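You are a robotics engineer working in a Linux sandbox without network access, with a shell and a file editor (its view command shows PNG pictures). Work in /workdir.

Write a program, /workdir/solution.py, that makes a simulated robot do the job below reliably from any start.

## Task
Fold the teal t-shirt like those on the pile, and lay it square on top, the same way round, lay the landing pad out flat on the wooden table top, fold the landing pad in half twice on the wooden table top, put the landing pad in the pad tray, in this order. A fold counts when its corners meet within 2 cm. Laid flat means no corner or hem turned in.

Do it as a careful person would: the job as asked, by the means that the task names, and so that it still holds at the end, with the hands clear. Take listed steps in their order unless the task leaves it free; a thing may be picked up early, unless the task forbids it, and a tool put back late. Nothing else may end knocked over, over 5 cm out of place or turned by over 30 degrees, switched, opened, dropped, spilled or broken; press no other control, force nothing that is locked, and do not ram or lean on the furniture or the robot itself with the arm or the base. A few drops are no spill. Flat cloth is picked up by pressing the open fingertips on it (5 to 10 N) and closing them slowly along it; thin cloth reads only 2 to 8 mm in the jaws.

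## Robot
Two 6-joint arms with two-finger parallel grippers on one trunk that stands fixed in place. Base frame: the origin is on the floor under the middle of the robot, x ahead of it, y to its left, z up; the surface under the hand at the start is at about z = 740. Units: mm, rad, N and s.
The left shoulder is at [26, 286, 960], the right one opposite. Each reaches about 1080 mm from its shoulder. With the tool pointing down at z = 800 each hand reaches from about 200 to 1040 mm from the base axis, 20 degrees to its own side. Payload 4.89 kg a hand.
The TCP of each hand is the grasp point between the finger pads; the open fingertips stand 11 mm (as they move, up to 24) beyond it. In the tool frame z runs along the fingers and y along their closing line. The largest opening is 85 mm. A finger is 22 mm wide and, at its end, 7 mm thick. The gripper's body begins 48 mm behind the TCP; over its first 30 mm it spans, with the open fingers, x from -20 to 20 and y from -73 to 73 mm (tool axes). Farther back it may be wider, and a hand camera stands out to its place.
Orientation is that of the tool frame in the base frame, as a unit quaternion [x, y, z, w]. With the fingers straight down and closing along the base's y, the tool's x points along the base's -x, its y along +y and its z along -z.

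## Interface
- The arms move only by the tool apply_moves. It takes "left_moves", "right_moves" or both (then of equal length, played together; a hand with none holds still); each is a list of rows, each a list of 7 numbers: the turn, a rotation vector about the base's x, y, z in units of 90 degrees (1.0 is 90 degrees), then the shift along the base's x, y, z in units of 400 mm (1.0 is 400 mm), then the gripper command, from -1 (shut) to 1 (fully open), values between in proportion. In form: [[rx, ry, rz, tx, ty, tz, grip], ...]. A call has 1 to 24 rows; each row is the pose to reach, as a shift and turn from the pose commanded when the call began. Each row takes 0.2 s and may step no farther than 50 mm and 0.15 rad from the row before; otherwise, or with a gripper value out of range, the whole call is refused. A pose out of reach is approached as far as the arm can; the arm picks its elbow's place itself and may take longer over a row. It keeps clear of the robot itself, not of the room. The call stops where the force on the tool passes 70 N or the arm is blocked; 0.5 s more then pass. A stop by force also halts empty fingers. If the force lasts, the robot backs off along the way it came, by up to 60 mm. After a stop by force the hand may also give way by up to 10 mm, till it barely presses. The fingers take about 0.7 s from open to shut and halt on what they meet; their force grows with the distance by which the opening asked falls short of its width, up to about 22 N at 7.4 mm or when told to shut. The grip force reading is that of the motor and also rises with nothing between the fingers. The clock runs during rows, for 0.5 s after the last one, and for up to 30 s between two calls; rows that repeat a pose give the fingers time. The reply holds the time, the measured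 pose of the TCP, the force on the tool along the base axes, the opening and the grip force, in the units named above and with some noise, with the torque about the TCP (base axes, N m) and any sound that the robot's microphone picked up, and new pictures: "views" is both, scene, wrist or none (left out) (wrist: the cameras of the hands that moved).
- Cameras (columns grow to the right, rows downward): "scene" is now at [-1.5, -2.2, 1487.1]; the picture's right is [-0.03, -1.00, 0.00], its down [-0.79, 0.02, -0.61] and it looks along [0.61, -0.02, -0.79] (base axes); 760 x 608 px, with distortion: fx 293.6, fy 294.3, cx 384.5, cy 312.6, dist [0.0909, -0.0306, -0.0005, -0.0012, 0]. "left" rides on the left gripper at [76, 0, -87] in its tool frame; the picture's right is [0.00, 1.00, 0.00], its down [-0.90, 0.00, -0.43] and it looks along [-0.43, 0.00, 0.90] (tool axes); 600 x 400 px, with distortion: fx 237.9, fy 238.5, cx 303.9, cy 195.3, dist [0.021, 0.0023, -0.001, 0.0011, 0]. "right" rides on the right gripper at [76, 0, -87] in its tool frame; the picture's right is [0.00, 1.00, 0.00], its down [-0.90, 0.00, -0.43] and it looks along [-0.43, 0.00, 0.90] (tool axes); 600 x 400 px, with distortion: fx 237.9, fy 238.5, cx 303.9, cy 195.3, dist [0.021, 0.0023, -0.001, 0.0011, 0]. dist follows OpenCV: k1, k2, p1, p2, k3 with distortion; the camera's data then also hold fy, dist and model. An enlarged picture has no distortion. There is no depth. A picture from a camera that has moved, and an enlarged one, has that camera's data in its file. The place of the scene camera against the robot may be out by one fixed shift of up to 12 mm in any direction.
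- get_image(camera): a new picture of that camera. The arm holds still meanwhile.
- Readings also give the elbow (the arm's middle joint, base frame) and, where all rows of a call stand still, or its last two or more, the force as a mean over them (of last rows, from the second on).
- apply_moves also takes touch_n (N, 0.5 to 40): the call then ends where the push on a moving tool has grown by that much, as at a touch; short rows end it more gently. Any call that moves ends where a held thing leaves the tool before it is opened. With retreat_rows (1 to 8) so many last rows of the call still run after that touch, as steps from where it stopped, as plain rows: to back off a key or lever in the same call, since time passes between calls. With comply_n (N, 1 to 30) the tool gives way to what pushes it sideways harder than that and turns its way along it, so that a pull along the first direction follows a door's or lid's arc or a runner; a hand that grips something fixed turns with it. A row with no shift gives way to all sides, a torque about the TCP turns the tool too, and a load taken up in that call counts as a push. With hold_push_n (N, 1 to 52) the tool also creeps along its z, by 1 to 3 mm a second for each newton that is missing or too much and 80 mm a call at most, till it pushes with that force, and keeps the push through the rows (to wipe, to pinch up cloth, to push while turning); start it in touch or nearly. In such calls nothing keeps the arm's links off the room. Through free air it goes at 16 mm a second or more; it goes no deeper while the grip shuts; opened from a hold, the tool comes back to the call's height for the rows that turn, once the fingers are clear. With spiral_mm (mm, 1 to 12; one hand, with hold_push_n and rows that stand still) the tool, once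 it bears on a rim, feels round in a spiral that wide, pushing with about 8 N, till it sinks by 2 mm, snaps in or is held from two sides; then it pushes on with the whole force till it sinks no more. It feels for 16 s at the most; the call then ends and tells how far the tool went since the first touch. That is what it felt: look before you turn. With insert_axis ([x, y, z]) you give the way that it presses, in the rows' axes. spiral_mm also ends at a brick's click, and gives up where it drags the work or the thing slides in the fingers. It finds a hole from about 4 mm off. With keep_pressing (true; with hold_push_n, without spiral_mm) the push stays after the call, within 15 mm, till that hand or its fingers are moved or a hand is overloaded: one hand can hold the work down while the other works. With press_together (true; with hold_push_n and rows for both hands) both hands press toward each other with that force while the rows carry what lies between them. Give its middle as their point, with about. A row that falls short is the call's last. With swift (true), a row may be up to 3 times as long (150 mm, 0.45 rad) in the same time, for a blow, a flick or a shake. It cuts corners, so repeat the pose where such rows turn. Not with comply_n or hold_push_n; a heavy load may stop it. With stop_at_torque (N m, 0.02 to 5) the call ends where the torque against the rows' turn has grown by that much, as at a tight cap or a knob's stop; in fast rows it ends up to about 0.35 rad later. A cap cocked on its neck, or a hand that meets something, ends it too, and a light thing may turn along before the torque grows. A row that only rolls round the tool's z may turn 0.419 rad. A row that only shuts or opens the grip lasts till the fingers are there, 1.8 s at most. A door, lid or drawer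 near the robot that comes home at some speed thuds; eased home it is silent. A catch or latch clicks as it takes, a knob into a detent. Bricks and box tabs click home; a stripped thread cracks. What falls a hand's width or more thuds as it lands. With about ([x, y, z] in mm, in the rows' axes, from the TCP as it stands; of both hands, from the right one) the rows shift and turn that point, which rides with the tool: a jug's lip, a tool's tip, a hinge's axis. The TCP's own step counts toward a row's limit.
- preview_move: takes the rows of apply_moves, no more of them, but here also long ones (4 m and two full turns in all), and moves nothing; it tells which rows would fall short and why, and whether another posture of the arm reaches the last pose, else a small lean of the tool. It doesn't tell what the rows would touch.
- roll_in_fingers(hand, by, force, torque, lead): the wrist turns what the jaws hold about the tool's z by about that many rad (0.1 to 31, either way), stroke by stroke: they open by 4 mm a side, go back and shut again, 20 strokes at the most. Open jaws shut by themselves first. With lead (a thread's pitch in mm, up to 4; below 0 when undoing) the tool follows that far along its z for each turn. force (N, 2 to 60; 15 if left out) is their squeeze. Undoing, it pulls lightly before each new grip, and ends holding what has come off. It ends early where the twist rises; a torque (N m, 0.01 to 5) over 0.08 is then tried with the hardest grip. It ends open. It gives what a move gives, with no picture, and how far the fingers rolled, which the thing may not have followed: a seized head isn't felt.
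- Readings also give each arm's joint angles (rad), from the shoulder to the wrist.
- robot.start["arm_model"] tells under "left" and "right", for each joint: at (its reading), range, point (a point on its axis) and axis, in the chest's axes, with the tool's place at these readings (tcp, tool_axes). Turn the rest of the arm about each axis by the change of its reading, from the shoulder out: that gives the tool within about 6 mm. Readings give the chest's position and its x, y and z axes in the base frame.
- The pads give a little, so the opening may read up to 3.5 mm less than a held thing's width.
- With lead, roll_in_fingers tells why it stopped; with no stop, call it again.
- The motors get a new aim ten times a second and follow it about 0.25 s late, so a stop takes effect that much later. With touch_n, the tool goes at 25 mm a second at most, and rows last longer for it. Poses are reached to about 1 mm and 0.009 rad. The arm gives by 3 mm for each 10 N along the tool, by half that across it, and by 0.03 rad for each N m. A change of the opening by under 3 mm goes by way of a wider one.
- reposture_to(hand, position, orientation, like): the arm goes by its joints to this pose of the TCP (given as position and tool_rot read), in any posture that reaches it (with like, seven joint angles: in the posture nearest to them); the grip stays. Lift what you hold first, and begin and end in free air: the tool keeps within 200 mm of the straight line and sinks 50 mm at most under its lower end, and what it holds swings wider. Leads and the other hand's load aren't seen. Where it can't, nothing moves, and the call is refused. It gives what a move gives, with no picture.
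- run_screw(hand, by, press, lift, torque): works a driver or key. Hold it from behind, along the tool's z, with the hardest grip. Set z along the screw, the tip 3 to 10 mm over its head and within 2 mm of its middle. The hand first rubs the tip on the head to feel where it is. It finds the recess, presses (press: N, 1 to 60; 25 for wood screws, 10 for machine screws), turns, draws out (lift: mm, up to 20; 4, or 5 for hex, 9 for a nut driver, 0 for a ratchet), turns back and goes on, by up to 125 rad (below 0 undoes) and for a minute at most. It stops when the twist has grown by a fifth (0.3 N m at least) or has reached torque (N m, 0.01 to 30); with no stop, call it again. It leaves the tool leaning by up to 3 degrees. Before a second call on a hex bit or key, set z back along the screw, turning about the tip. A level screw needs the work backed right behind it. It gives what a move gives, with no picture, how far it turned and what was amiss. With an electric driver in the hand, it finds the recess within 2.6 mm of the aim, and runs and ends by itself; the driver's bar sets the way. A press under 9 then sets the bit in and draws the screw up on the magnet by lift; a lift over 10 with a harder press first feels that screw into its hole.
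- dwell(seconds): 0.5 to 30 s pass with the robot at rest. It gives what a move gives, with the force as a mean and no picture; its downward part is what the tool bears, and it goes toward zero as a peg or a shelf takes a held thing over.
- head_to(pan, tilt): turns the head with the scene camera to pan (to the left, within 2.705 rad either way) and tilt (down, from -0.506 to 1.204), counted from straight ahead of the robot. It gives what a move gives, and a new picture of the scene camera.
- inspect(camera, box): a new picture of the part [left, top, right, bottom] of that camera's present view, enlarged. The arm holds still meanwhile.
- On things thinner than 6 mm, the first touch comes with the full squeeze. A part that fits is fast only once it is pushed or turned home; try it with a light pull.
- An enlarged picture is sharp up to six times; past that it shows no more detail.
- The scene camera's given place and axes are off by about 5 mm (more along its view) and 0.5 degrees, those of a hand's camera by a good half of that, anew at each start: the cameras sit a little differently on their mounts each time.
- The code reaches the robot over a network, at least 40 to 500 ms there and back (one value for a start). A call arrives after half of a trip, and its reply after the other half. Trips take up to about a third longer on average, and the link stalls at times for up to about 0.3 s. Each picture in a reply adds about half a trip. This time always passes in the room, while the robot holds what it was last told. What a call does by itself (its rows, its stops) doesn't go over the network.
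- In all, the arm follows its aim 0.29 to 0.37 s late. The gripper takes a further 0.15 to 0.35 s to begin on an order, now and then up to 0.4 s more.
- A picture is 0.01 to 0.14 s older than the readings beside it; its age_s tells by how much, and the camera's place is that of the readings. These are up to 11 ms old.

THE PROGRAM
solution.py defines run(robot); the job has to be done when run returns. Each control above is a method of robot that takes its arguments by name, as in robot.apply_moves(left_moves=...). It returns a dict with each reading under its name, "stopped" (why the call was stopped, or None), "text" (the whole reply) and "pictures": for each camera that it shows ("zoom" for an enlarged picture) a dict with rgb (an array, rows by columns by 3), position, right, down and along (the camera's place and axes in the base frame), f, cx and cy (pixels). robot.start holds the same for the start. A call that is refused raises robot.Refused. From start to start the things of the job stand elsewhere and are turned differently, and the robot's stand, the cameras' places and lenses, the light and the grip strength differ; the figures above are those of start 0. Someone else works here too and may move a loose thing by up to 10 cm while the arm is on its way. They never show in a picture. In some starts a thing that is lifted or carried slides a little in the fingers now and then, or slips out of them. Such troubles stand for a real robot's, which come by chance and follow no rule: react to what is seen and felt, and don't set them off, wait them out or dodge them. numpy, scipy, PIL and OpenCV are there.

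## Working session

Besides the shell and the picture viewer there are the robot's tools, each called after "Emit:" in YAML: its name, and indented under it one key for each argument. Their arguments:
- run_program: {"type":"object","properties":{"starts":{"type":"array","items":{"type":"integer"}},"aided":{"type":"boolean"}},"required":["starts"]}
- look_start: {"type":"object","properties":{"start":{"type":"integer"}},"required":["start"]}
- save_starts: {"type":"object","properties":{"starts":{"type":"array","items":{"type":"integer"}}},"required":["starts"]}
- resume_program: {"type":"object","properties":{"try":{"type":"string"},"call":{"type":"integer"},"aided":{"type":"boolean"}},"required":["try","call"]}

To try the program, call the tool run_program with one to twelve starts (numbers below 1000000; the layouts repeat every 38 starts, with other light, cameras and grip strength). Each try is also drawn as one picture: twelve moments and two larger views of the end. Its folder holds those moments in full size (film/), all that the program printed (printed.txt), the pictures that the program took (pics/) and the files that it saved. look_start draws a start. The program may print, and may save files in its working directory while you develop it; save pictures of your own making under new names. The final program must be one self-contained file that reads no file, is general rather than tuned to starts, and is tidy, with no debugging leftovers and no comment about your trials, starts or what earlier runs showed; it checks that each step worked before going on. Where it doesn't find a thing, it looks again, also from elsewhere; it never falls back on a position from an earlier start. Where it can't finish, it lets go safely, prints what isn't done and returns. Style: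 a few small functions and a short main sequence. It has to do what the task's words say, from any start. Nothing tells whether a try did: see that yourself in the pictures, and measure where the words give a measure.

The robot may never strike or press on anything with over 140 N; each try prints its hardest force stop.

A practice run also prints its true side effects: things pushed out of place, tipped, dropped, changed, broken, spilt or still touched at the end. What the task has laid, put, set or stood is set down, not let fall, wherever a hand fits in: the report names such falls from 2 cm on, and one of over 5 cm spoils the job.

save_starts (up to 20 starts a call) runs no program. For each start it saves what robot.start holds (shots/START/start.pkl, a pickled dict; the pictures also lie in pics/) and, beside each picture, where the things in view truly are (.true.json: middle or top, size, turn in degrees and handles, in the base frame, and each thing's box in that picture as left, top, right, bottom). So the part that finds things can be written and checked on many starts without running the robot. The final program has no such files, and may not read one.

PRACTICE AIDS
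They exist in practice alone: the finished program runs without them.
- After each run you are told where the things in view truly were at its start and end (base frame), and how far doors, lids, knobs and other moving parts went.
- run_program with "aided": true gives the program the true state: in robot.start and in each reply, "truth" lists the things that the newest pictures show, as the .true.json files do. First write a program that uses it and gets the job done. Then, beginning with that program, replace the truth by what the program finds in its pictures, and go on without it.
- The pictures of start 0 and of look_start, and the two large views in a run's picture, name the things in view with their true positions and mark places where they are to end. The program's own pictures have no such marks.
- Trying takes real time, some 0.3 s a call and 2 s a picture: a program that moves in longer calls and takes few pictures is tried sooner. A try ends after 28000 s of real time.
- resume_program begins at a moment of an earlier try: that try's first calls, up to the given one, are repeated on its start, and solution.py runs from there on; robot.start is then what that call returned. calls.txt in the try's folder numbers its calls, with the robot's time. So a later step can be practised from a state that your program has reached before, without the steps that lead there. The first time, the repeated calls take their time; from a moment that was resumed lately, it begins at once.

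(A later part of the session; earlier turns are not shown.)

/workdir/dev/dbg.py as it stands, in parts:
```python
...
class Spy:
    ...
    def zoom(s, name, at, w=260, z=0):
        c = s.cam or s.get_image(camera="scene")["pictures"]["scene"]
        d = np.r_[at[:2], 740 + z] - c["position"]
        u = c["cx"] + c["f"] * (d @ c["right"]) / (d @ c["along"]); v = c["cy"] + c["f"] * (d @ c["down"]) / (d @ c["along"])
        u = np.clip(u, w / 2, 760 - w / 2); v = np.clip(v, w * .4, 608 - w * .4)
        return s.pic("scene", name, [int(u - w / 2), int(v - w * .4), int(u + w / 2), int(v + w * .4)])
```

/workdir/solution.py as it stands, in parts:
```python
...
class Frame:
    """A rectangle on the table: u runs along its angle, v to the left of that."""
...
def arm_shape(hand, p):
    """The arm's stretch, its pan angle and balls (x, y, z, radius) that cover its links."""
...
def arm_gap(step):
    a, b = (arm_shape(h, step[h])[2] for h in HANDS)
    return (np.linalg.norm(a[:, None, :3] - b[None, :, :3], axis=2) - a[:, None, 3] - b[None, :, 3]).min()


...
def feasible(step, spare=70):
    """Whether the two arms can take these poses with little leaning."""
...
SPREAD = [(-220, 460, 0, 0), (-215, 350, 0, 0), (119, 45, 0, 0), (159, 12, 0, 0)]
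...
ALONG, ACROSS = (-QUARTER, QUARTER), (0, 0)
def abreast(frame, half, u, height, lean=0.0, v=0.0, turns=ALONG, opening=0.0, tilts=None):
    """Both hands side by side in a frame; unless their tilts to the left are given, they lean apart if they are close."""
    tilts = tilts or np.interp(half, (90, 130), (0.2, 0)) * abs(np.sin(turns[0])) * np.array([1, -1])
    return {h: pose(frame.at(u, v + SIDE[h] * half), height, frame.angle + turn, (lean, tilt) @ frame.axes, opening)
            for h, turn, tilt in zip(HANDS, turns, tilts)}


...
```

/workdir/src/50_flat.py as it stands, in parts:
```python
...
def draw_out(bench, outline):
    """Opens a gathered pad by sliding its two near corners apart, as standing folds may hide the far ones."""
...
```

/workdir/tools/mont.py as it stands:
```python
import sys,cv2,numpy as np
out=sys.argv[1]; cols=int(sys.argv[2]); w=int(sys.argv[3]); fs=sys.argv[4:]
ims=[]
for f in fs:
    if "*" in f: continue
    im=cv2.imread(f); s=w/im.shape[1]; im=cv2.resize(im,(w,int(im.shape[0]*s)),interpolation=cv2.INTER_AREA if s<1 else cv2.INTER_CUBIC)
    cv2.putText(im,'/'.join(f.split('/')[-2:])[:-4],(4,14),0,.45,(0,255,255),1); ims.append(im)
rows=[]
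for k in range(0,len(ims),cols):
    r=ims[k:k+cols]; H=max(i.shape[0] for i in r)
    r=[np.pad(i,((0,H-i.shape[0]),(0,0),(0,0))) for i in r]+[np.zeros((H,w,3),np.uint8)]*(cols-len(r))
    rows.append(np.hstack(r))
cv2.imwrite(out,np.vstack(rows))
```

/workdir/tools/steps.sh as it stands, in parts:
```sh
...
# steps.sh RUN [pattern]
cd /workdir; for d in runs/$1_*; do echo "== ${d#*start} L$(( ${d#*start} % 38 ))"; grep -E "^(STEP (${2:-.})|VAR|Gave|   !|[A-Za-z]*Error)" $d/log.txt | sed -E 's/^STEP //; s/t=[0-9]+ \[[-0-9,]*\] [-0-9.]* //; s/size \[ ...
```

View /workdir/my/m.png

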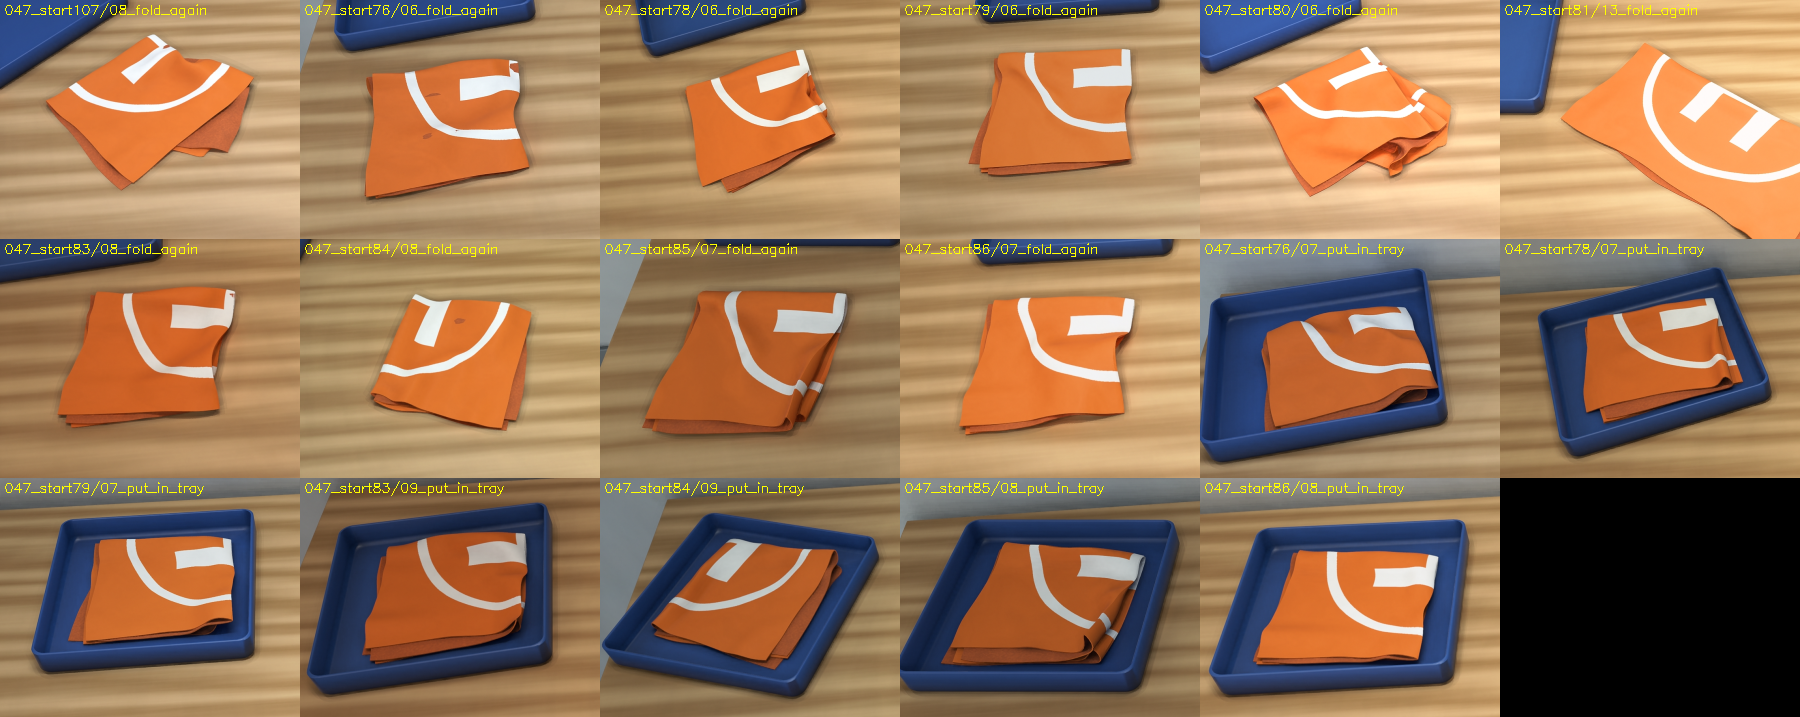

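```bash
cd /workdir; cat dev/v36.py; for r in 036 037 038 039; do grep STEP runs/${r}_*/log.txt | cut -c1-150; done; python3 tools/mont.py my/m.png 5 360 runs/047_start{77,81,99}/*_{draw_out,lay_flat}.png
```

```text
D, SHUT, SPUSH = 10, 30, 3
def nudge(bench, stack, tips, floor=0):
    arms = bench.arms
    a, b = min(tips, key=lambda t: t[1]), max(tips, key=lambda t: t[1])
    wide = min(b[1] - a[1] + 2 * (D + 11) + 12, 85)
    p = pose(stack.at(*(a + b) / 2 - (D, 0)), floor + 2 - shortfall(wide), wrap(stack.angle - np.pi), opening=wide)
    arms.go({"left": moved(p, 30 * UP)}, {"left": p}, pace=20)
    arms.play([{"left": moved(arms.at("left"), (shortfall(wide) - shortfall(o)) * UP, o)} for o in np.interp(range(-2, 9), (0, 5), (wide, SHUT))], hold_push_n=SPUSH)
    hand_snap(bench, "squeezed", ["left"], (200, 110, 410, 268))
    c = true_corners(bench); print("STEP squeezed", I(stack.local(c[:, :2])), I(c[:, 2] - 740), arms.opening("left"))
    arms.go({"left": moved(arms.at("left"), 0 * UP, wide - 10)}, {"left": moved(arms.at("left"), 0 * UP, wide - 10)}, {"left": moved(p, 50 * UP)}, pace=12)

def resumed(bench):
    pack = Frame.fitted(bench.find("pad", 10), 0.3)
    angle = pack.angle + 1.5 * QUARTER
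    stack = Frame(farthest(bench.seen["pad"], angle), angle)
    bench.arms.go({"left": pose(stack.at(-35), 140, wrap(angle - np.pi), opening=60)})
    for k in range(ROUNDS):
        top, others = corner_stack(bench, stack, 0)
        nudge(bench, stack, others + [top])
    corner_stack(bench, stack, 0)
    bench.find("pad", 10); bench.arms.robot.keep("end")

U0, U1, O0, O1, CPUSH = -40, -2, 74, 26, 4
def nudge(bench, stack, tips, floor=0):
    arms = bench.arms
    a, b = min(tips, key=lambda t: t[1]), max(tips, key=lambda t: t[1])
    tip = Frame(stack.at(*(a + b) / 2), stack.angle); s2 = b[1] - a[1]
    U0 = -26 - s2 / 2; U1 = U0 + s2 + 6; O1 = O0 - RATE * (s2 + 6)
    start, end = ({"left": pose(tip.at(u), 8 - shortfall(o), wrap(stack.angle - np.pi), opening=o), "right": pose(tip.at(-205), 10, wrap(stack.angle - QUARTER))} for u, o in ((U0, O0), (U1, O1)))
    arms.go({h: moved(p, 130 * UP) for h, p in start.items()}, {h: moved(p, 50 * UP) for h, p in start.items()})
    arms.go(start, pace=25)
    start, end = eased(start), eased(end)
    arms.play([{h: p + (end[h] - p) * part for h, p in start.items()} for part in np.r_[0, 0, np.linspace(0, 1, 14)]], hold_push_n=CPUSH)
    arms.go({h: moved(arms.at(h), 50 * UP) for h in end})

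RATE = 1.2
def looked(bench, angle, floor):
    stack = Frame(farthest(bench.find("pad", floor + 3), angle), angle)
    bench.arms.go({"left": pose(stack.at(-35), 140, wrap(angle - np.pi), opening=60)})
    top, others = corner_stack(bench, stack, floor)
    return stack, others + [top]

def resumed(bench):
    pack = Frame.fitted(bench.find("pad", 10), 0.3)
    stack, tips = looked(bench, pack.angle + 1.5 * QUARTER, 0)
    nudge(bench, stack, tips)
    corner_stack(bench, stack, 0)
    tray = put_in_tray(bench, pack)
    looked(bench, tray.angle + 1.5 * QUARTER, 4)

IN, WIDE, TLEAN, TPUSH, TV = 36, 52, 0.0, 7.5, 14
def rel(bench, f, tag):
    c = true_corners(bench); l = f.local(c[:, :2]); print("STEP", tag, "rel c0", I(l[1:] - l[0]), I(c[:, 2] - 740), "o", bench.arms.opening("left"))

def put_in_tray(bench, pack):
    outline = bench.find("pad", 10)
    pack = Frame.fitted(outline, pack.angle)
    tray = Frame.fitted(bench.find("tray", TRAY_RIM - 10), heading(bench.seen["tray"].mean(0) - pack.at(-200)))
    fold = pack.turned(-1).edges(outline, -TV)[0]
    grip = {"left": pose(pack.at(fold - IN + WIDE / 2, TV), 8, wrap(pack.angle + QUARTER - 0.3, np.pi) + 0.3, TLEAN * pack.axes[0], WIDE)}
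    bench.approach("pad", grip); rel(bench, pack, "before")
    if SNAP: bench.arms.go(grip); hand_snap(bench, "open", ["left"], (180, 110, 420, 290))
    bench.pinch(grip, pack.centre, TPUSH); rel(bench, pack, "pinched")
    if SNAP: hand_snap(bench, "pinched", ["left"], (180, 110, 420, 290))
    conf = bench.eye.confirm
    def confirm(*a):
        rel(bench, tray, "lifted")
        if SNAP: hand_snap(bench, "lifted", ["left"], (150, 70, 450, 295))
    bench.eye.confirm = confirm
    bench.tow("left", pack, Frame(tray.at(0, -10), tray.angle), "tray", INTO_TRAY)
    bench.eye.confirm = conf
    bench.find("pad", 14); rel(bench, tray, "towed")
    return tray
put_in_tray = watched(put_in_tray)

def resumed(bench):
    put_in_tray(bench, Frame.fitted(bench.find("pad", 10), 0.3))
STEP corner_stack t=209 [407,329] 2.66 size [0,0] seen [-6,-18] [[-5,5],[-2,-9]] true [[-3,-9],[-7,-17],[-7,10],[-6,7]] z [1,5,3,2] max 27 top 34 open
STEP squeezed [[-10,-9],[-14,-12],[-17,-4],[-15,-5]] [13,21,9,6] 29.7
STEP corner_stack t=217 [407,329] 2.66 size [0,0] seen [-4,-17] [[-3,-9],[-5,5]] true [[-4,-9],[-6,-16],[-8,10],[-6,6]] z [1,3,3,2] max 26 top 34 open
STEP squeezed [[-9,-10],[-13,-11],[-16,-3],[-15,-3]] [13,16,8,5] 29.2
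STEP corner_stack t=227 [407,329] 2.66 size [0,0] seen [-5,-17] [[-3,-9],[-6,5]] true [[-5,-10],[-6,-16],[-8,9],[-6,6]] z [1,3,3,2] max 25 top 34 open
STEP corner_stack t=209 [407,328] 2.66 size [0,0] seen [-7,-20] [[-2,-10],[-6,4]] true [[-3,-9],[-6,-18],[-7,9],[-6,6]] z [1,5,3,2] max 27 top 34 open
STEP corner_stack t=224 [407,328] 2.66 size [0,0] seen [-3,-7] [[1,-4],[4,-17]] true [[2,-17],[-2,-7],[-2,-3],[0,-3]] z [1,9,4,3] max 15 top 36 open 0
STEP corner_stack t=233 [407,328] 2.66 size [0,0] seen [-12,-9] [[0,0],[4,-7]] true [[4,-6],[-7,-7],[-2,-17],[-2,-10]] z [11,23,17,13] max 17 top 26 o
STEP corner_stack t=209 [411,332] 2.66 size [0,0] seen [-4,-14] [[0,-5],[-4,12]] true [[-1,-4],[-4,-12],[-5,14],[-4,12]] z [1,5,3,2] max 27 top 34 ope
STEP corner_stack t=225 [411,332] 2.66 size [0,0] seen [-2,-1] [[0,5],[4,-10]] true [[2,-10],[-1,0],[-2,5],[0,5]] z [1,12,13,2] max 19 top 26 open 0.2
STEP put_in_tray t=259 [808,491] 0.45 size [287,265] corners [[-2,10],[16,-2],[-6,-6],[-9,-3]] max 25 top 36 open 0.27 ok
STEP corner_stack t=263 [688,543] 2.80 size [0,0] seen [-25,-11] [[-6,9],[-1,-6]] true [[-3,-6],[-23,-10],[-11,8],[-7,9]] z [5,11,12,7] max 25 top 36 
STEP before rel c0 [[8,4],[-10,-16],[-9,-13]] [1,5,3,2] o 52.1
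STEP pinched rel c0 [[8,4],[-10,-16],[-9,-13]] [1,5,3,2] o 12.4
STEP lifted rel c0 [[10,5],[-6,-18],[-6,-15]] [1,6,3,2] o 9.3
STEP towed rel c0 [[19,2],[-6,-17],[-6,-14]] [5,9,8,7] o 0.0
STEP put_in_tray t=230 [808,491] 0.45 size [288,265] corners [[-2,7],[17,9],[-8,-10],[-8,-6]] max 31 top 42 open 0.27 ok
```

View /workdir/my/m.png

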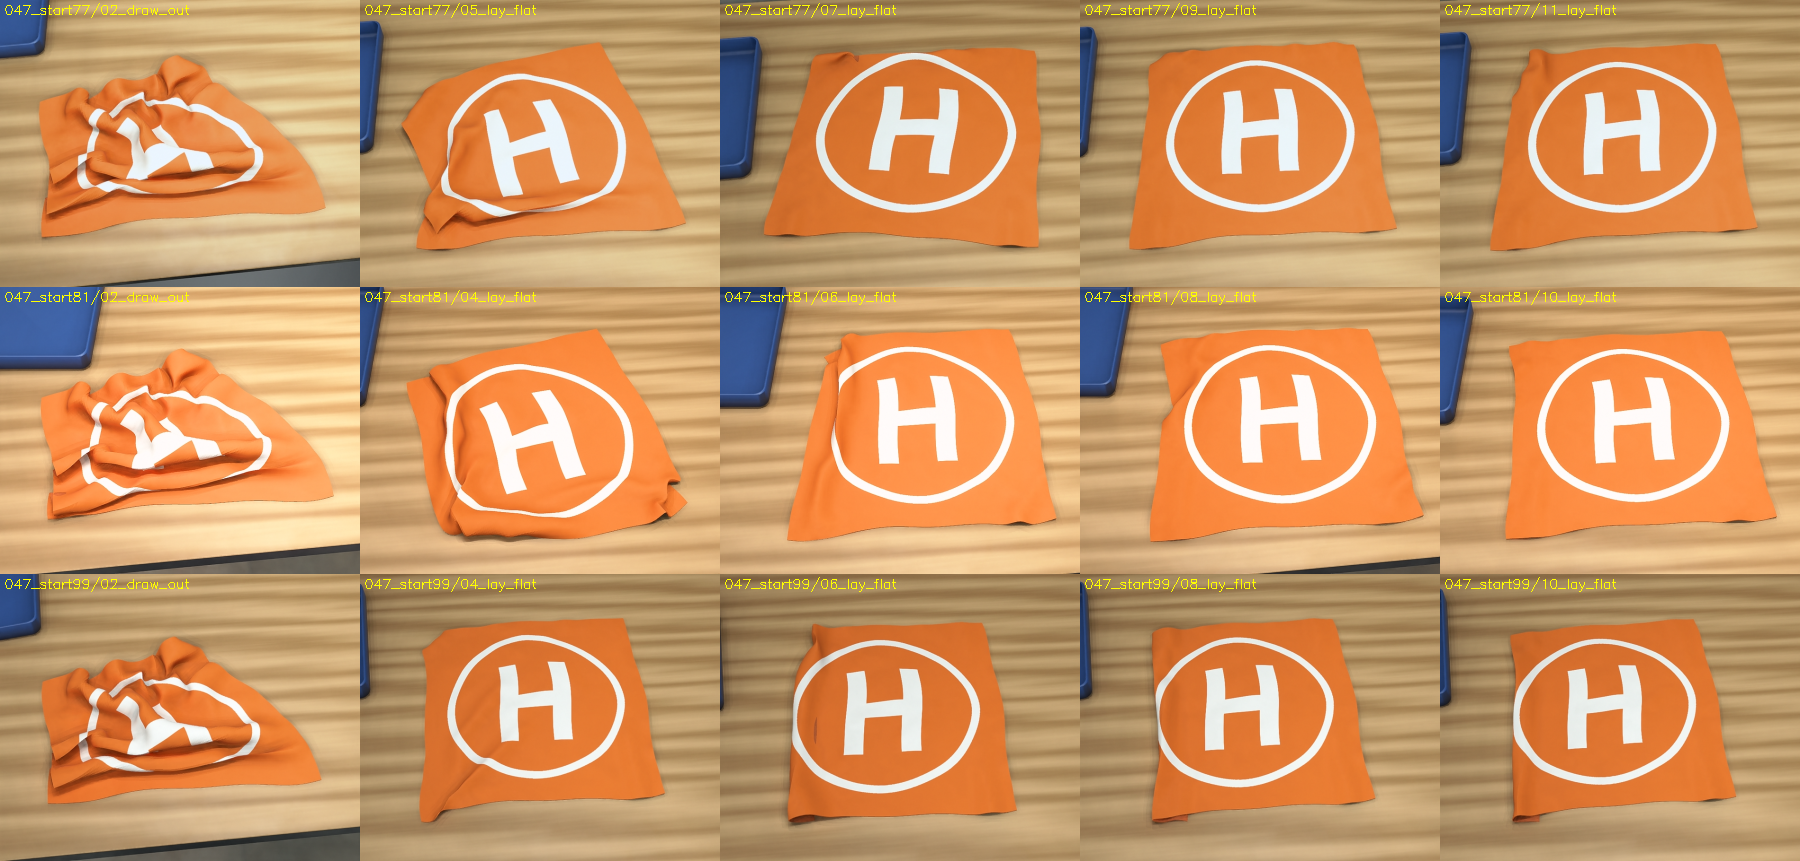

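```bash
cd /workdir && for k in 77 99; do echo == $k; sed -n '/BEGIN draw_out/,$p' runs/047_start$k/log.txt | grep -E "hold|STEP hang|TRUE land|!" | awk '/hold/{print} /!/{print} /STEP/{print last} {if($0~/TRUE/)last=$0}' | cut -c1-140; done; python3 - <<'E'
import solution as S, numpy as np
from solution import *
for ang in (-1.57,-1.2,1.2,1.57):
  for c in ((560,-30),(620,-30),(620,-100)):
   for ahead in (1,-1):
    f=Frame(c,ang); st=[abreast(f,150,u*ahead,z,turns=ACROSS) for u,z,_,_ in SPREAD+[(175,2,0,0)]]
    print(ang,c,ahead,[int(feasible(g,0)) for g in st],[round(arm_gap(g)) for g in st],[round(max(arm_shape(h,g[h])[0] for h in g)) for g in st])
E
```

```text
== 77
   hold #37 t=61 w=189 l [272,186,765] F[1,0,13] o0.1 g21 r [263,-168,766] F[0,1,3] o0.0 g19
   hold #47 t=79 w=215 l [259,146,766] F[1,2,21] o0.0 g0 r [259,-106,768] F[0,1,4] o2.4 g29
   ! call 48 stopped in row 1 (left hand): the held thing left the tool; the commanded pose is now the measured one
    TRUE land [[[248,187,744],[246,-125,741],[484,12,741],[449,229,741]],None,790,0.51]
   ! call 59 stopped in row 6 (left hand): the force on the tool passed its limit at 70 N (the readings are from after the stop); the comman
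   hold #59 t=101 w=251 l [265,137,766] F[0,0,2] o13.3 g0 r [261,-108,766] F[-1,1,8] o20.4 g4
   hold #71 t=132 w=331 l [378,134,761] F[1,-1,4] o55.2 g1 r [382,-193,762] F[2,0,4] o54.7 g1
    TRUE land [[[369,157,743],[371,-224,740],[742,-150,741],[597,142,741]],None,777,0.88]
   hold #86 t=154 w=358 l [601,130,766] F[-1,2,8] o4.6 g6 r [704,-99,765] F[2,-2,11] o2.2 g29
   hold #97 t=182 w=414 l [742,134,761] F[-1,-1,4] o54.8 g1 r [740,-191,762] F[-2,1,5] o54.8 g0
    TRUE land [[[440,204,741],[385,-162,742],[755,-223,741],[752,119,741]],None,758,0.94]
   hold #112 t=203 w=439 l [442,143,766] F[1,2,9] o3.4 g8 r [407,-105,766] F[0,0,5] o2.4 g11
   hold #122 t=230 w=488 l [382,133,762] F[1,-2,5] o54.2 g2 r [380,-197,762] F[2,1,5] o54.4 g2
    TRUE land [[[375,159,743],[370,-223,742],[743,-227,741],[728,121,741]],None,750,1]
   hold #137 t=251 w=512 l [732,62,766] F[-2,3,9] o2.7 g8 r [725,-168,766] F[-1,-2,10] o3.6 g4
   hold #148 t=280 w=556 l [739,124,762] F[-2,-2,5] o54.7 g2 r [739,-184,762] F[-2,2,5] o54.4 g1
    TRUE land [[[385,176,741],[382,-202,742],[758,-206,741],[729,90,751]],None,783,0.99]
== 99
   hold #37 t=69 w=215 l [322,186,766] F[0,-1,3] o0.3 g17 r [310,-168,765] F[0,1,6] o0.0 g17
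   ! call 47 stopped in row 7 (right hand): the force on the tool passed its limit at 70 N (the readings are from after the stop); the comma
   hold #47 t=88 w=245 l [314,137,767] F[-2,-1,6] o3.6 g4 r [313,-112,766] F[1,0,1] o2.9 g2
   hold #57 t=118 w=313 l [382,135,762] F[2,-1,4] o55.0 g1 r [380,-194,761] F[3,0,5] o55.3 g1
    TRUE land [[[358,141,741],[369,-220,744],[742,-222,741],[701,117,741]],None,752,0.99]
   hold #72 t=141 w=339 l [722,58,766] F[0,3,10] o2.8 g7 r [724,-163,766] F[0,-1,10] o2.8 g9
   hold #82 t=170 w=388 l [739,112,762] F[-2,-1,4] o55.2 g1 r [739,-172,762] F[-2,1,4] o54.8 g0
    TRUE land [[[389,111,744],[379,-188,742],[754,-200,741],[720,53,741]],None,766,0.87]
   hold #97 t=193 w=416 l [404,71,767] F[0,1,11] o10.6 g20 r [395,-126,765] F[-12,-4,43] o3.3 g4
   hold #107 t=222 w=474 l [380,107,762] F[3,-1,4] o54.6 g2 r [380,-167,762] F[2,1,4] o54.2 g1
    TRUE land [[[357,81,741],[367,-194,741],[741,-189,741],[732,110,749]],None,759,0.89]
   hold #122 t=245 w=502 l [725,83,766] F[-2,3,11] o3.7 g21 r [721,-130,766] F[1,-3,9] o4.8 g6
   hold #133 t=276 w=558 l [742,113,762] F[-1,0,5] o54.8 g2 r [738,-170,761] F[-2,0,5] o54.4 g0
    TRUE land [[[370,92,741],[383,-197,741],[759,-195,741],[743,111,741]],None,759,0.9]
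-1.57 (560, -30) 1 [1, 1, 1, 1, 1] [16, 39, 121, 124, 126] [777, 707, 759, 783, 793]
-1.57 (560, -30) -1 [0, 0, 1, 1, 1] [130, 129, 100, 97, 96] [967, 911, 624, 602, 595]
-1.57 (620, -30) 1 [0, 1, 1, 0, 0] [-20, 35, 117, 121, 122] [811, 749, 805, 828, 838]
-1.57 (620, -30) -1 [0, 0, 1, 1, 1] [126, 126, 93, 97, 96] [1004, 950, 678, 658, 651]
-1.57 (620, -100) 1 [1, 1, 0, 0, 0] [5, 58, 123, 127, 128] [831, 770, 851, 875, 886]
-1.57 (620, -100) -1 [0, 0, 1, 1, 1] [132, 131, 98, 101, 100] [1047, 995, 710, 687, 679]
-1.2 (560, -30) 1 [1, 1, 1, 1, 1] [70, 113, 151, 154, 155] [707, 631, 745, 776, 790]
-1.2 (560, -30) -1 [0, 0, 1, 1, 1] [159, 159, 125, 120, 118] [970, 914, 555, 521, 509]
-1.2 (620, -30) 1 [1, 1, 1, 0, 0] [59, 107, 147, 150, 152] [736, 668, 794, 825, 838]
-1.2 (620, -30) -1 [0, 0, 1, 1, 1] [155, 155, 123, 119, 117] [1011, 956, 610, 578, 566]
-1.2 (620, -100) 1 [1, 1, 0, 0, 0] [71, 122, 155, 158, 159] [754, 688, 836, 868, 881]
-1.2 (620, -100) -1 [0, 0, 1, 1, 1] [162, 162, 133, 128, 126] [1050, 997, 641, 607, 594]
1.2 (560, -30) 1 [1, 1, 1, 1, 1] [62, 85, 143, 147, 148] [747, 674, 711, 740, 753]
1.2 (560, -30) -1 [0, 0, 1, 1, 1] [152, 152, 117, 112, 110] [938, 880, 531, 511, 521]
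1.2 (620, -30) 1 [1, 1, 1, 1, 1] [53, 80, 140, 144, 145] [768, 697, 762, 791, 803]
1.2 (620, -30) -1 [0, 0, 1, 1, 1] [149, 148, 116, 111, 109] [980, 924, 588, 558, 551]
1.2 (620, -100) 1 [1, 1, 1, 1, 1] [53, 46, 132, 136, 137] [816, 750, 728, 755, 767]
1.2 (620, -100) -1 [0, 0, 1, 1, 1] [141, 141, 107, 103, 102] [947, 890, 583, 603, 612]
1.57 (560, -30) 1 [1, 1, 1, 1, 1] [16, 19, 115, 119, 120] [819, 752, 720, 742, 752]
1.57 (560, -30) -1 [0, 1, 1, 1, 1] [124, 107, 96, 94, 94] [931, 873, 598, 592, 605]
1.57 (620, -30) 1 [0, 0, 1, 1, 1] [-15, 13, 112, 116, 117] [843, 778, 769, 790, 799]
1.57 (620, -30) -1 [0, 0, 1, 1, 1] [121, 121, 91, 94, 93] [969, 913, 654, 637, 637]
1.57 (620, -100) 1 [0, 0, 1, 1, 1] [-2, -10, 103, 110, 111] [892, 831, 730, 748, 757]
1.57 (620, -100) -1 [0, 0, 1, 1, 1] [115, 89, 91, 90, 87] [931, 874, 654, 684, 697]
```

```bash
cd /workdir && grep -B2 -A2 "passed its limit" runs/0{2[3-9],3*,4*}_*/log.txt | cut -c1-150 | sed 's/(the readings.*//' | grep -v TRUE | head -70; grep -h hold runs/047_*/log.txt | grep -oE "F\[[-0-9,]*\] o[0-9.]*" | awk -F'[],o]' '{print $3}' | sort -n | uniq -c | tr '\n' ';'
```

```text
runs/025_start80/log.txt-       #30 t=47 w=297 l [340,247,830] F[-1,0,0] o48.3 g0 r [361,-53,831] F[1,0,1] o48.5 g0
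runs/025_start80/log.txt-       #31 t=48 w=299 l [341,251,763] F[0,0,6] o48.5 g0 r [364,-50,763] F[-1,0,2] o48.5 g0
runs/025_start80/log.txt:   ! call 32 stopped in row 7 (left hand): the force on the tool passed its limit at 70 N 
runs/025_start80/log.txt-   hold #32 t=51 w=306 l [343,230,766] F[0,0,1] o2.7 g6 r [363,-30,766] F[0,0,2] o3.1 g4
--
runs/029_start83/log.txt-       #153 t=467 w=600 l [370,21,763] F[1,0,0] o48.3 g0 r [412,-262,763] F[0,0,1] o48.9 g0
runs/029_start83/log.txt:   ! call 154 stopped in row 7 (right hand): the force on the tool passed its limit at 70 N 
runs/029_start83/log.txt-   hold #154 t=470 w=608 l [373,2,766] F[0,1,2] o3.1 g3 r [410,-242,766] F[0,0,2] o2.8 g7
--
runs/030_start104/log.txt-       #101 t=188 w=440 l [378,-16,828] F[1,0,0] o48.5 g0 r [401,-217,830] F[0,0,0] o47.8 g0
runs/030_start104/log.txt-       #103 t=190 w=444 l [381,-15,763] F[0,-1,6] o51.0 g5 r [401,-219,764] F[0,0,1] o47.8 g0
runs/030_start104/log.txt:   ! call 104 stopped in row 7 (right hand): the force on the tool passed its limit at 70 N 
runs/030_start104/log.txt-   hold #104 t=194 w=455 l [382,-34,767] F[-1,0,3] o4.6 g24 r [400,-199,766] F[0,-1,1] o2.8 g5
--
runs/030_start107/log.txt-BEGIN stretch #58
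runs/030_start107/log.txt-       #59 t=105 w=269 l [422,113,832] F[0,0,0] o0.0 g17 r [424,-150,832] F[1,0,0] o0.0 g17
runs/030_start107/log.txt:   ! call 61 stopped in row 3 (left hand): the force on the tool passed its limit at 70 N 
runs/030_start107/log.txt-       #61 t=107 w=272 l [424,112,799] F[0,0,0] o0.0 g16 r [426,-150,799] F[0,0,-1] o0.0 g17
--
runs/030_start107/log.txt-       #77 t=146 w=366 l [469,98,839] F[0,-2,0] o3.4 g5 r [473,-159,838] F[1,2,0] o10.5 g17
runs/030_start107/log.txt:   ! call 78 stopped in row 5 (right hand): the force on the tool passed its limit at 70 N 
runs/030_start107/log.txt-       #78 t=149 w=376 l [410,96,800] F[-1,-2,6] o3.4 g5 r [402,-162,791] F[-1,4,6] o19.3 g5
--
runs/030_start81/log.txt-       #77 t=153 w=395 l [356,130,830] F[-1,0,1] o48.1 g0 r [561,-71,831] F[1,1,0] o48.2 g0
runs/030_start81/log.txt-       #79 t=155 w=397 l [356,130,763] F[0,0,1] o48.1 g0 r [560,-71,763] F[1,0,2] o48.2 g0
runs/030_start81/log.txt:   ! call 80 stopped in row 7 (left hand): the force on the tool passed its limit at 70 N 
runs/030_start81/log.txt-   hold #80 t=160 w=409 l [371,116,766] F[0,0,1] o3.2 g2 r [546,-57,767] F[0,0,3] o3.0 g5
--
runs/030_start82/log.txt-       #38 t=55 w=183 l [378,380,829] F[0,0,0] o47.8 g0 r [332,83,831] F[0,-1,0] o48.0 g0
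runs/030_start82/log.txt-       #40 t=57 w=185 l [379,380,763] F[-1,0,1] o47.8 g0 r [333,83,763] F[0,-1,1] o48.3 g0
runs/030_start82/log.txt:   ! call 41 stopped in row 7 (left hand): the force on the tool passed its limit at 70 N 
runs/030_start82/log.txt-   hold #41 t=60 w=191 l [377,361,766] F[-1,0,3] o6.6 g2 r [335,105,766] F[0,0,0] o2.7 g5
--
runs/030_start99/log.txt-       #32 t=59 w=147 l [374,218,762] F[1,0,3] o52.5 g1 r [502,50,763] F[0,0,4] o48.7 g0
runs/030_start99/log.txt:   ! call 33 stopped in row 7 (left hand): the force on the tool passed its limit at 70 N 
runs/030_start99/log.txt-   hold #33 t=63 w=157 l [387,202,767] F[0,0,1] o0.3 g0 r [490,66,766] F[-1,1,5] o5.1 g15
--
runs/047_start77/log.txt-       #56 t=97 w=242 l [258,150,828] F[0,0,0] o48.4 g0 r [263,-124,831] F[0,0,-1] o48.4 g0
runs/047_start77/log.txt-       #58 t=99 w=246 l [264,151,763] F[-2,1,3] o48.9 g0 r [260,-123,763] F[-2,0,4] o48.7 g0
runs/047_start77/log.txt:   ! call 59 stopped in row 6 (left hand): the force on the tool passed its limit at 70 N 
runs/047_start77/log.txt-   hold #59 t=101 w=251 l [265,137,766] F[0,0,2] o13.3 g0 r [261,-108,766] F[-1,1,8] o20.4 g4
--
runs/047_start81/log.txt-       #96 t=178 w=432 l [375,80,763] F[0,1,3] o48.4 g0 r [371,-206,763] F[-1,0,2] o48.4 g0
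runs/047_start81/log.txt:   ! call 97 stopped in row 7 (right hand): the force on the tool passed its limit at 70 N 
runs/047_start81/log.txt-   hold #97 t=181 w=437 l [374,60,766] F[0,0,2] o2.6 g6 r [372,-184,766] F[0,1,6] o3.3 g5
--
runs/047_start84/log.txt-   hold #55 t=93 w=256 l [372,108,766] F[0,-1,3] o3.0 g3 r [392,-150,766] F[2,0,-3] o2.6 g11
runs/047_start84/log.txt:   ! call 56 stopped in row 2 (right hand): the force on the tool passed its limit at 70 N 
runs/047_start84/log.txt-       #56 t=94 w=260 l [372,108,766] F[1,1,0] o3.0 g3 r [393,-149,766] F[0,0,1] o2.6 g11
runs/047_start84/log.txt-       #57 t=96 w=265 l [371,108,824] F[0,-1,0] o3.0 g3 r [393,-150,824] F[1,1,0] o2.6 g11
--
runs/047_start99/log.txt-       #44 t=82 w=232 l [313,161,832] F[-1,0,0] o48.3 g0 r [309,-136,832] F[0,0,0] o48.7 g0
runs/047_start99/log.txt-       #46 t=85 w=236 l [314,159,764] F[-2,0,6] o49.2 g1 r [313,-134,762] F[-4,-1,13] o49.0 g2
runs/047_start99/log.txt:   ! call 47 stopped in row 7 (right hand): the force on the tool passed its limit at 70 N 
runs/047_start99/log.txt-   hold #47 t=88 w=245 l [314,137,767] F[-2,-1,6] o3.6 g4 r [313,-112,766] F[1,0,1] o2.9 g2
      1 -3;      3 -1;     14 0;      4 1;      6 2;      5 3;     22 4;     19 5;     10 6;     23 7;     19 8;     17 9;     16 10;     13 11;      5 12;      2 13;      1 17;      1 21;      1 25;      1 36;      1 43;
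```

```bash
cd /workdir && sed -n '/BEGIN hang_out/,/STEP lay_flat/p' runs/047_start107/log.txt | cut -c1-130 | head -50; python3 - <<'E'
import pickle,glob
for f in sorted(glob.glob('runs/047_start107/0*.pkl')):
    print(f[-18:],pickle.load(open(f,'rb'))['truth']['pad tray']['centre'])
E
ls runs/047_start107/pics | head -30 | tr '\n' ' '; ls shots/31 shots/31/pics 2>/dev/null
```

```text
BEGIN hang_out #33
       #36 t=46 w=162 l [763,337,836] F[0,1,0] o0.0 g17 r [515,37,832] F[0,0,1] o0.0 g17
       #38 t=48 w=166 l [762,340,769] F[0,0,0] o0.0 g16 r [519,40,765] F[0,0,1] o0.0 g17
   hold #39 t=52 w=179 l [763,339,768] F[-3,-3,11] o0.0 g11 r [574,-74,765] F[0,8,11] o0.0 g17
    TRUE land [[[426,403,741],[256,61,737],[596,-98,741],[755,254,745]],None,745,1]
       #40 t=53 w=182 l [763,340,814] F[-1,0,0] o0.0 g17 r [573,-78,812] F[0,1,0] o0.0 g17
    TRUE land [[[426,403,741],[256,60,737],[593,-101,741],[757,236,746]],None,746,1]
STEP hang_out t=53 [491,-607] 0.03 size [204,176] sides [371,383,373,375] diag [531,531] turn -0.5 top 6 open 1.00 FAIL the pad's 
hang_out: the pad's corners were not free
BEGIN hang_out #40
       #41 t=57 w=185 l [560,579,1064] F[0,1,0] o0.0 g17 r [560,-678,1062] F[0,0,0] o0.0 g17
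       #44 t=63 w=193 l [773,318,836] F[0,0,-1] o0.0 g16 r [576,-54,832] F[0,0,0] o0.0 g17
       #46 t=64 w=196 l [773,319,770] F[0,-1,0] o0.0 g17 r [574,-52,767] F[1,0,-1] o0.0 g17
   hold #47 t=68 w=207 l [772,318,768] F[-1,-2,10] o0.0 g11 r [613,-174,765] F[2,4,11] o0.0 g17
    TRUE land [[[494,316,741],[305,-17,741],[634,-197,741],[809,144,745]],None,746,1]
       #48 t=70 w=210 l [772,319,812] F[0,0,0] o0.0 g17 r [612,-177,811] F[-1,0,0] o0.0 g17
    TRUE land [[[494,316,741],[306,-17,741],[634,-198,741],[805,142,745]],None,753,1]
STEP hang_out t=70 [491,-607] 0.03 size [204,176] sides [356,382,375,381] diag [533,524] turn -0.5 top 13 open 1.00 FAIL the pad's
hang_out: the pad's corners were not free
BEGIN hang_out #48
       #49 t=74 w=213 l [560,581,1065] F[-1,0,0] o0.0 g17 r [560,-679,1064] F[-1,0,0] o0.0 g18
       #52 t=79 w=219 l [488,273,831] F[0,1,0] o48.4 g0 r [335,8,832] F[0,0,0] o48.3 g0
       #54 t=81 w=222 l [486,271,763] F[0,0,1] o48.4 g0 r [339,10,763] F[0,0,1] o48.3 g0
   hold #55 t=84 w=230 l [474,253,766] F[-6,2,25] o3.5 g3 r [349,28,766] F[1,0,4] o2.7 g8
    TRUE land [[[471,277,741],[328,19,741],[629,-196,741],[805,142,745]],None,760,0.92]
       #56 t=86 w=235 l [475,254,766] F[-16,2,47] o3.5 g2 r [348,28,766] F[0,0,2] o2.7 g8
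       #57 t=88 w=240 l [478,253,822] F[0,-1,0] o3.5 g2 r [348,27,822] F[0,0,-1] o2.7 g7
    TRUE land [[[468,267,779],[332,29,779],[623,-190,741],[805,142,745]],None,816,0.9]
       #58 t=89 w=244 l [478,259,824] F[0,-1,0] o3.5 g3 r [345,22,824] F[1,1,0] o2.7 g8
    TRUE land [[[468,272,782],[329,25,780],[622,-187,741],[803,144,745]],None,817,0.91]
       #59 t=91 w=249 l [480,263,823] F[-6,-9,0] o2.7 g21 r [343,21,824] F[6,9,0] o2.7 g21
    TRUE land [[[465,266,780],[328,24,781],[621,-185,741],[802,145,745]],None,818,0.92]
       #60 t=97 w=267 l [709,146,1224] F[0,-2,-1] o2.6 g21 r [675,-125,1223] F[1,1,0] o2.7 g20
    TRUE land [[[699,148,1179],[663,-130,1179],[711,-175,887],[734,178,886]],None,1217,0.18]
       #61 t=100 w=273 l [776,104,1224] F[-1,-1,0] o2.6 g20 r [778,-166,1224] F[0,0,0] o2.5 g21
    TRUE land [[[767,104,1178],[767,-172,1180],[823,-216,889],[812,147,887]],None,1218,0.14]
       #62 t=105 w=288 l [489,103,853] F[0,-1,0] o2.6 g20 r [489,-165,853] F[0,0,0] o2.5 g21
    TRUE land [[[474,102,809],[476,-173,810],[800,-221,741],[787,143,741]],None,846,0.81]
       #63 t=107 w=294 l [401,104,775] F[0,0,0] o2.6 g21 r [401,-162,775] F[0,1,0] o2.5 g21
    TRUE land [[[386,121,741],[387,-180,741],[755,-222,741],[755,152,741]],None,769,0.91]
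       #64 t=108 w=299 l [401,105,766] F[1,0,0] o2.6 g21 r [400,-163,767] F[-1,0,1] o2.5 g20
   hold #65 t=111 w=303 l [381,131,762] F[2,0,5] o54.3 g1 r [381,-189,762] F[2,0,4] o54.0 g1
    TRUE land [[[370,159,741],[366,-219,741],[740,-219,741],[745,151,741]],None,747,1]
       #66 t=112 w=305 l [381,131,762] F[3,-1,7] o54.3 g1 r [381,-189,762] F[1,0,4] o54.0 g0
       #67 t=114 w=306 l [382,131,800] F[0,0,0] o53.4 g0 r [379,-188,800] F[0,0,0] o53.6 g0
STEP hang_out t=114 [491,-607] 0.03 size [204,176] sides [376,378,374,370] diag [530,530] turn -0.0 top 7 open 1.00 ok
       #68 t=118 w=308 l [561,580,1062] F[0,0,0] o0.0 g17 r [562,-682,1062] F[0,1,0] o0.0 g17
STEP lay_flat t=118 [558,-37] -0.02 size [385,379] sides [376,378,374,370] diag [530,530] turn -0.0 top 7 open 1.00 ok
t107/01_survey.pkl [832.0, 359.0, 757.0]
07/02_hang_out.pkl [825.0, 346.0, 757.0]
07/03_hang_out.pkl [817.0, 322.0, 757.0]
07/04_hang_out.pkl [817.0, 322.0, 757.0]
07/05_lay_flat.pkl [817.0, 322.0, 757.0]
7/06_fold_once.pkl [817.0, 322.0, 757.0]
7_take_doubled.pkl [817.0, 322.0, 757.0]
/08_fold_again.pkl [817.0, 322.0, 757.0]
000_left.json 000_left.png 000_right.json 000_right.png 000_scene.json 000_scene.png 001_scene.json 001_scene.png 003_zoom.json 003_zoom.png 004_zoom.json 004_zoom.png 007_zoom.json 007_zoom.png 008_zoom.json 008_zoom.png 010_zoom.json 010_zoom.png 011_zoom.json 011_zoom.png 014_zoom.json 014_zoom.png 015_zoom.json 015_zoom.png 016_zoom.json 016_zoom.png 017_zoom.json 017_zoom.png 018_zoom.json 018_zoom.png shots/31:
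pics
start.pkl

shots/31/pics:
000_left.json
000_left.png
000_left.true.json
000_right.json
000_right.png
000_right.true.json
000_scene.json
000_scene.png
000_scene.true.json
```

```bash
cd /workdir && python3 - <<'E'
import cv2,glob
a=cv2.imread(glob.glob('runs/047_start99/*draw_out.png')[0]); print(a.shape)
fs=sorted(glob.glob('runs/047_start99/pics/*zoom.png')); print([f[-12:-9] for f in fs])
E
python3 tools/mont.py my/m.png 3 600 runs/047_start99/pics/033_zoom.png runs/047_start99/*draw_out.png runs/047_start99/pics/000_left.png
```

```text
(607, 760, 3)
['003', '004', '007', '008', '010', '011', '015', '016', '017', '018', '019', '020', '021', '024', '026', '029', '030', '038', '039', '040', '042', '045', '052', '053', '054', '055', '058', '080', '081', '082', '083', '084', '085', '086', '087', '090', '110', '111', '112', '113', '114', '115', '116', '118', '120', '139', '140', '142', '143', '144', '145', '146', '147', '149', '169', '170'][ WARN:0@0.009] global loadsave.cpp:275 findDecoder imread_('runs/047_start99/pics/033_zoom.png'): can't open/read file: check file path/integrity
Traceback (most recent call last):
  File "/workdir/tools/mont.py", line 6, in <module>
    im=cv2.imread(f); s=w/im.shape[1]; im=cv2.resize(im,(w,int(im.shape[0]*s)),interpolation=cv2.INTER_AREA if s<1 else cv2.INTER_CUBIC)
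                          ^^^^^^^^
AttributeError: 'NoneType' object has no attribute 'shape'
```

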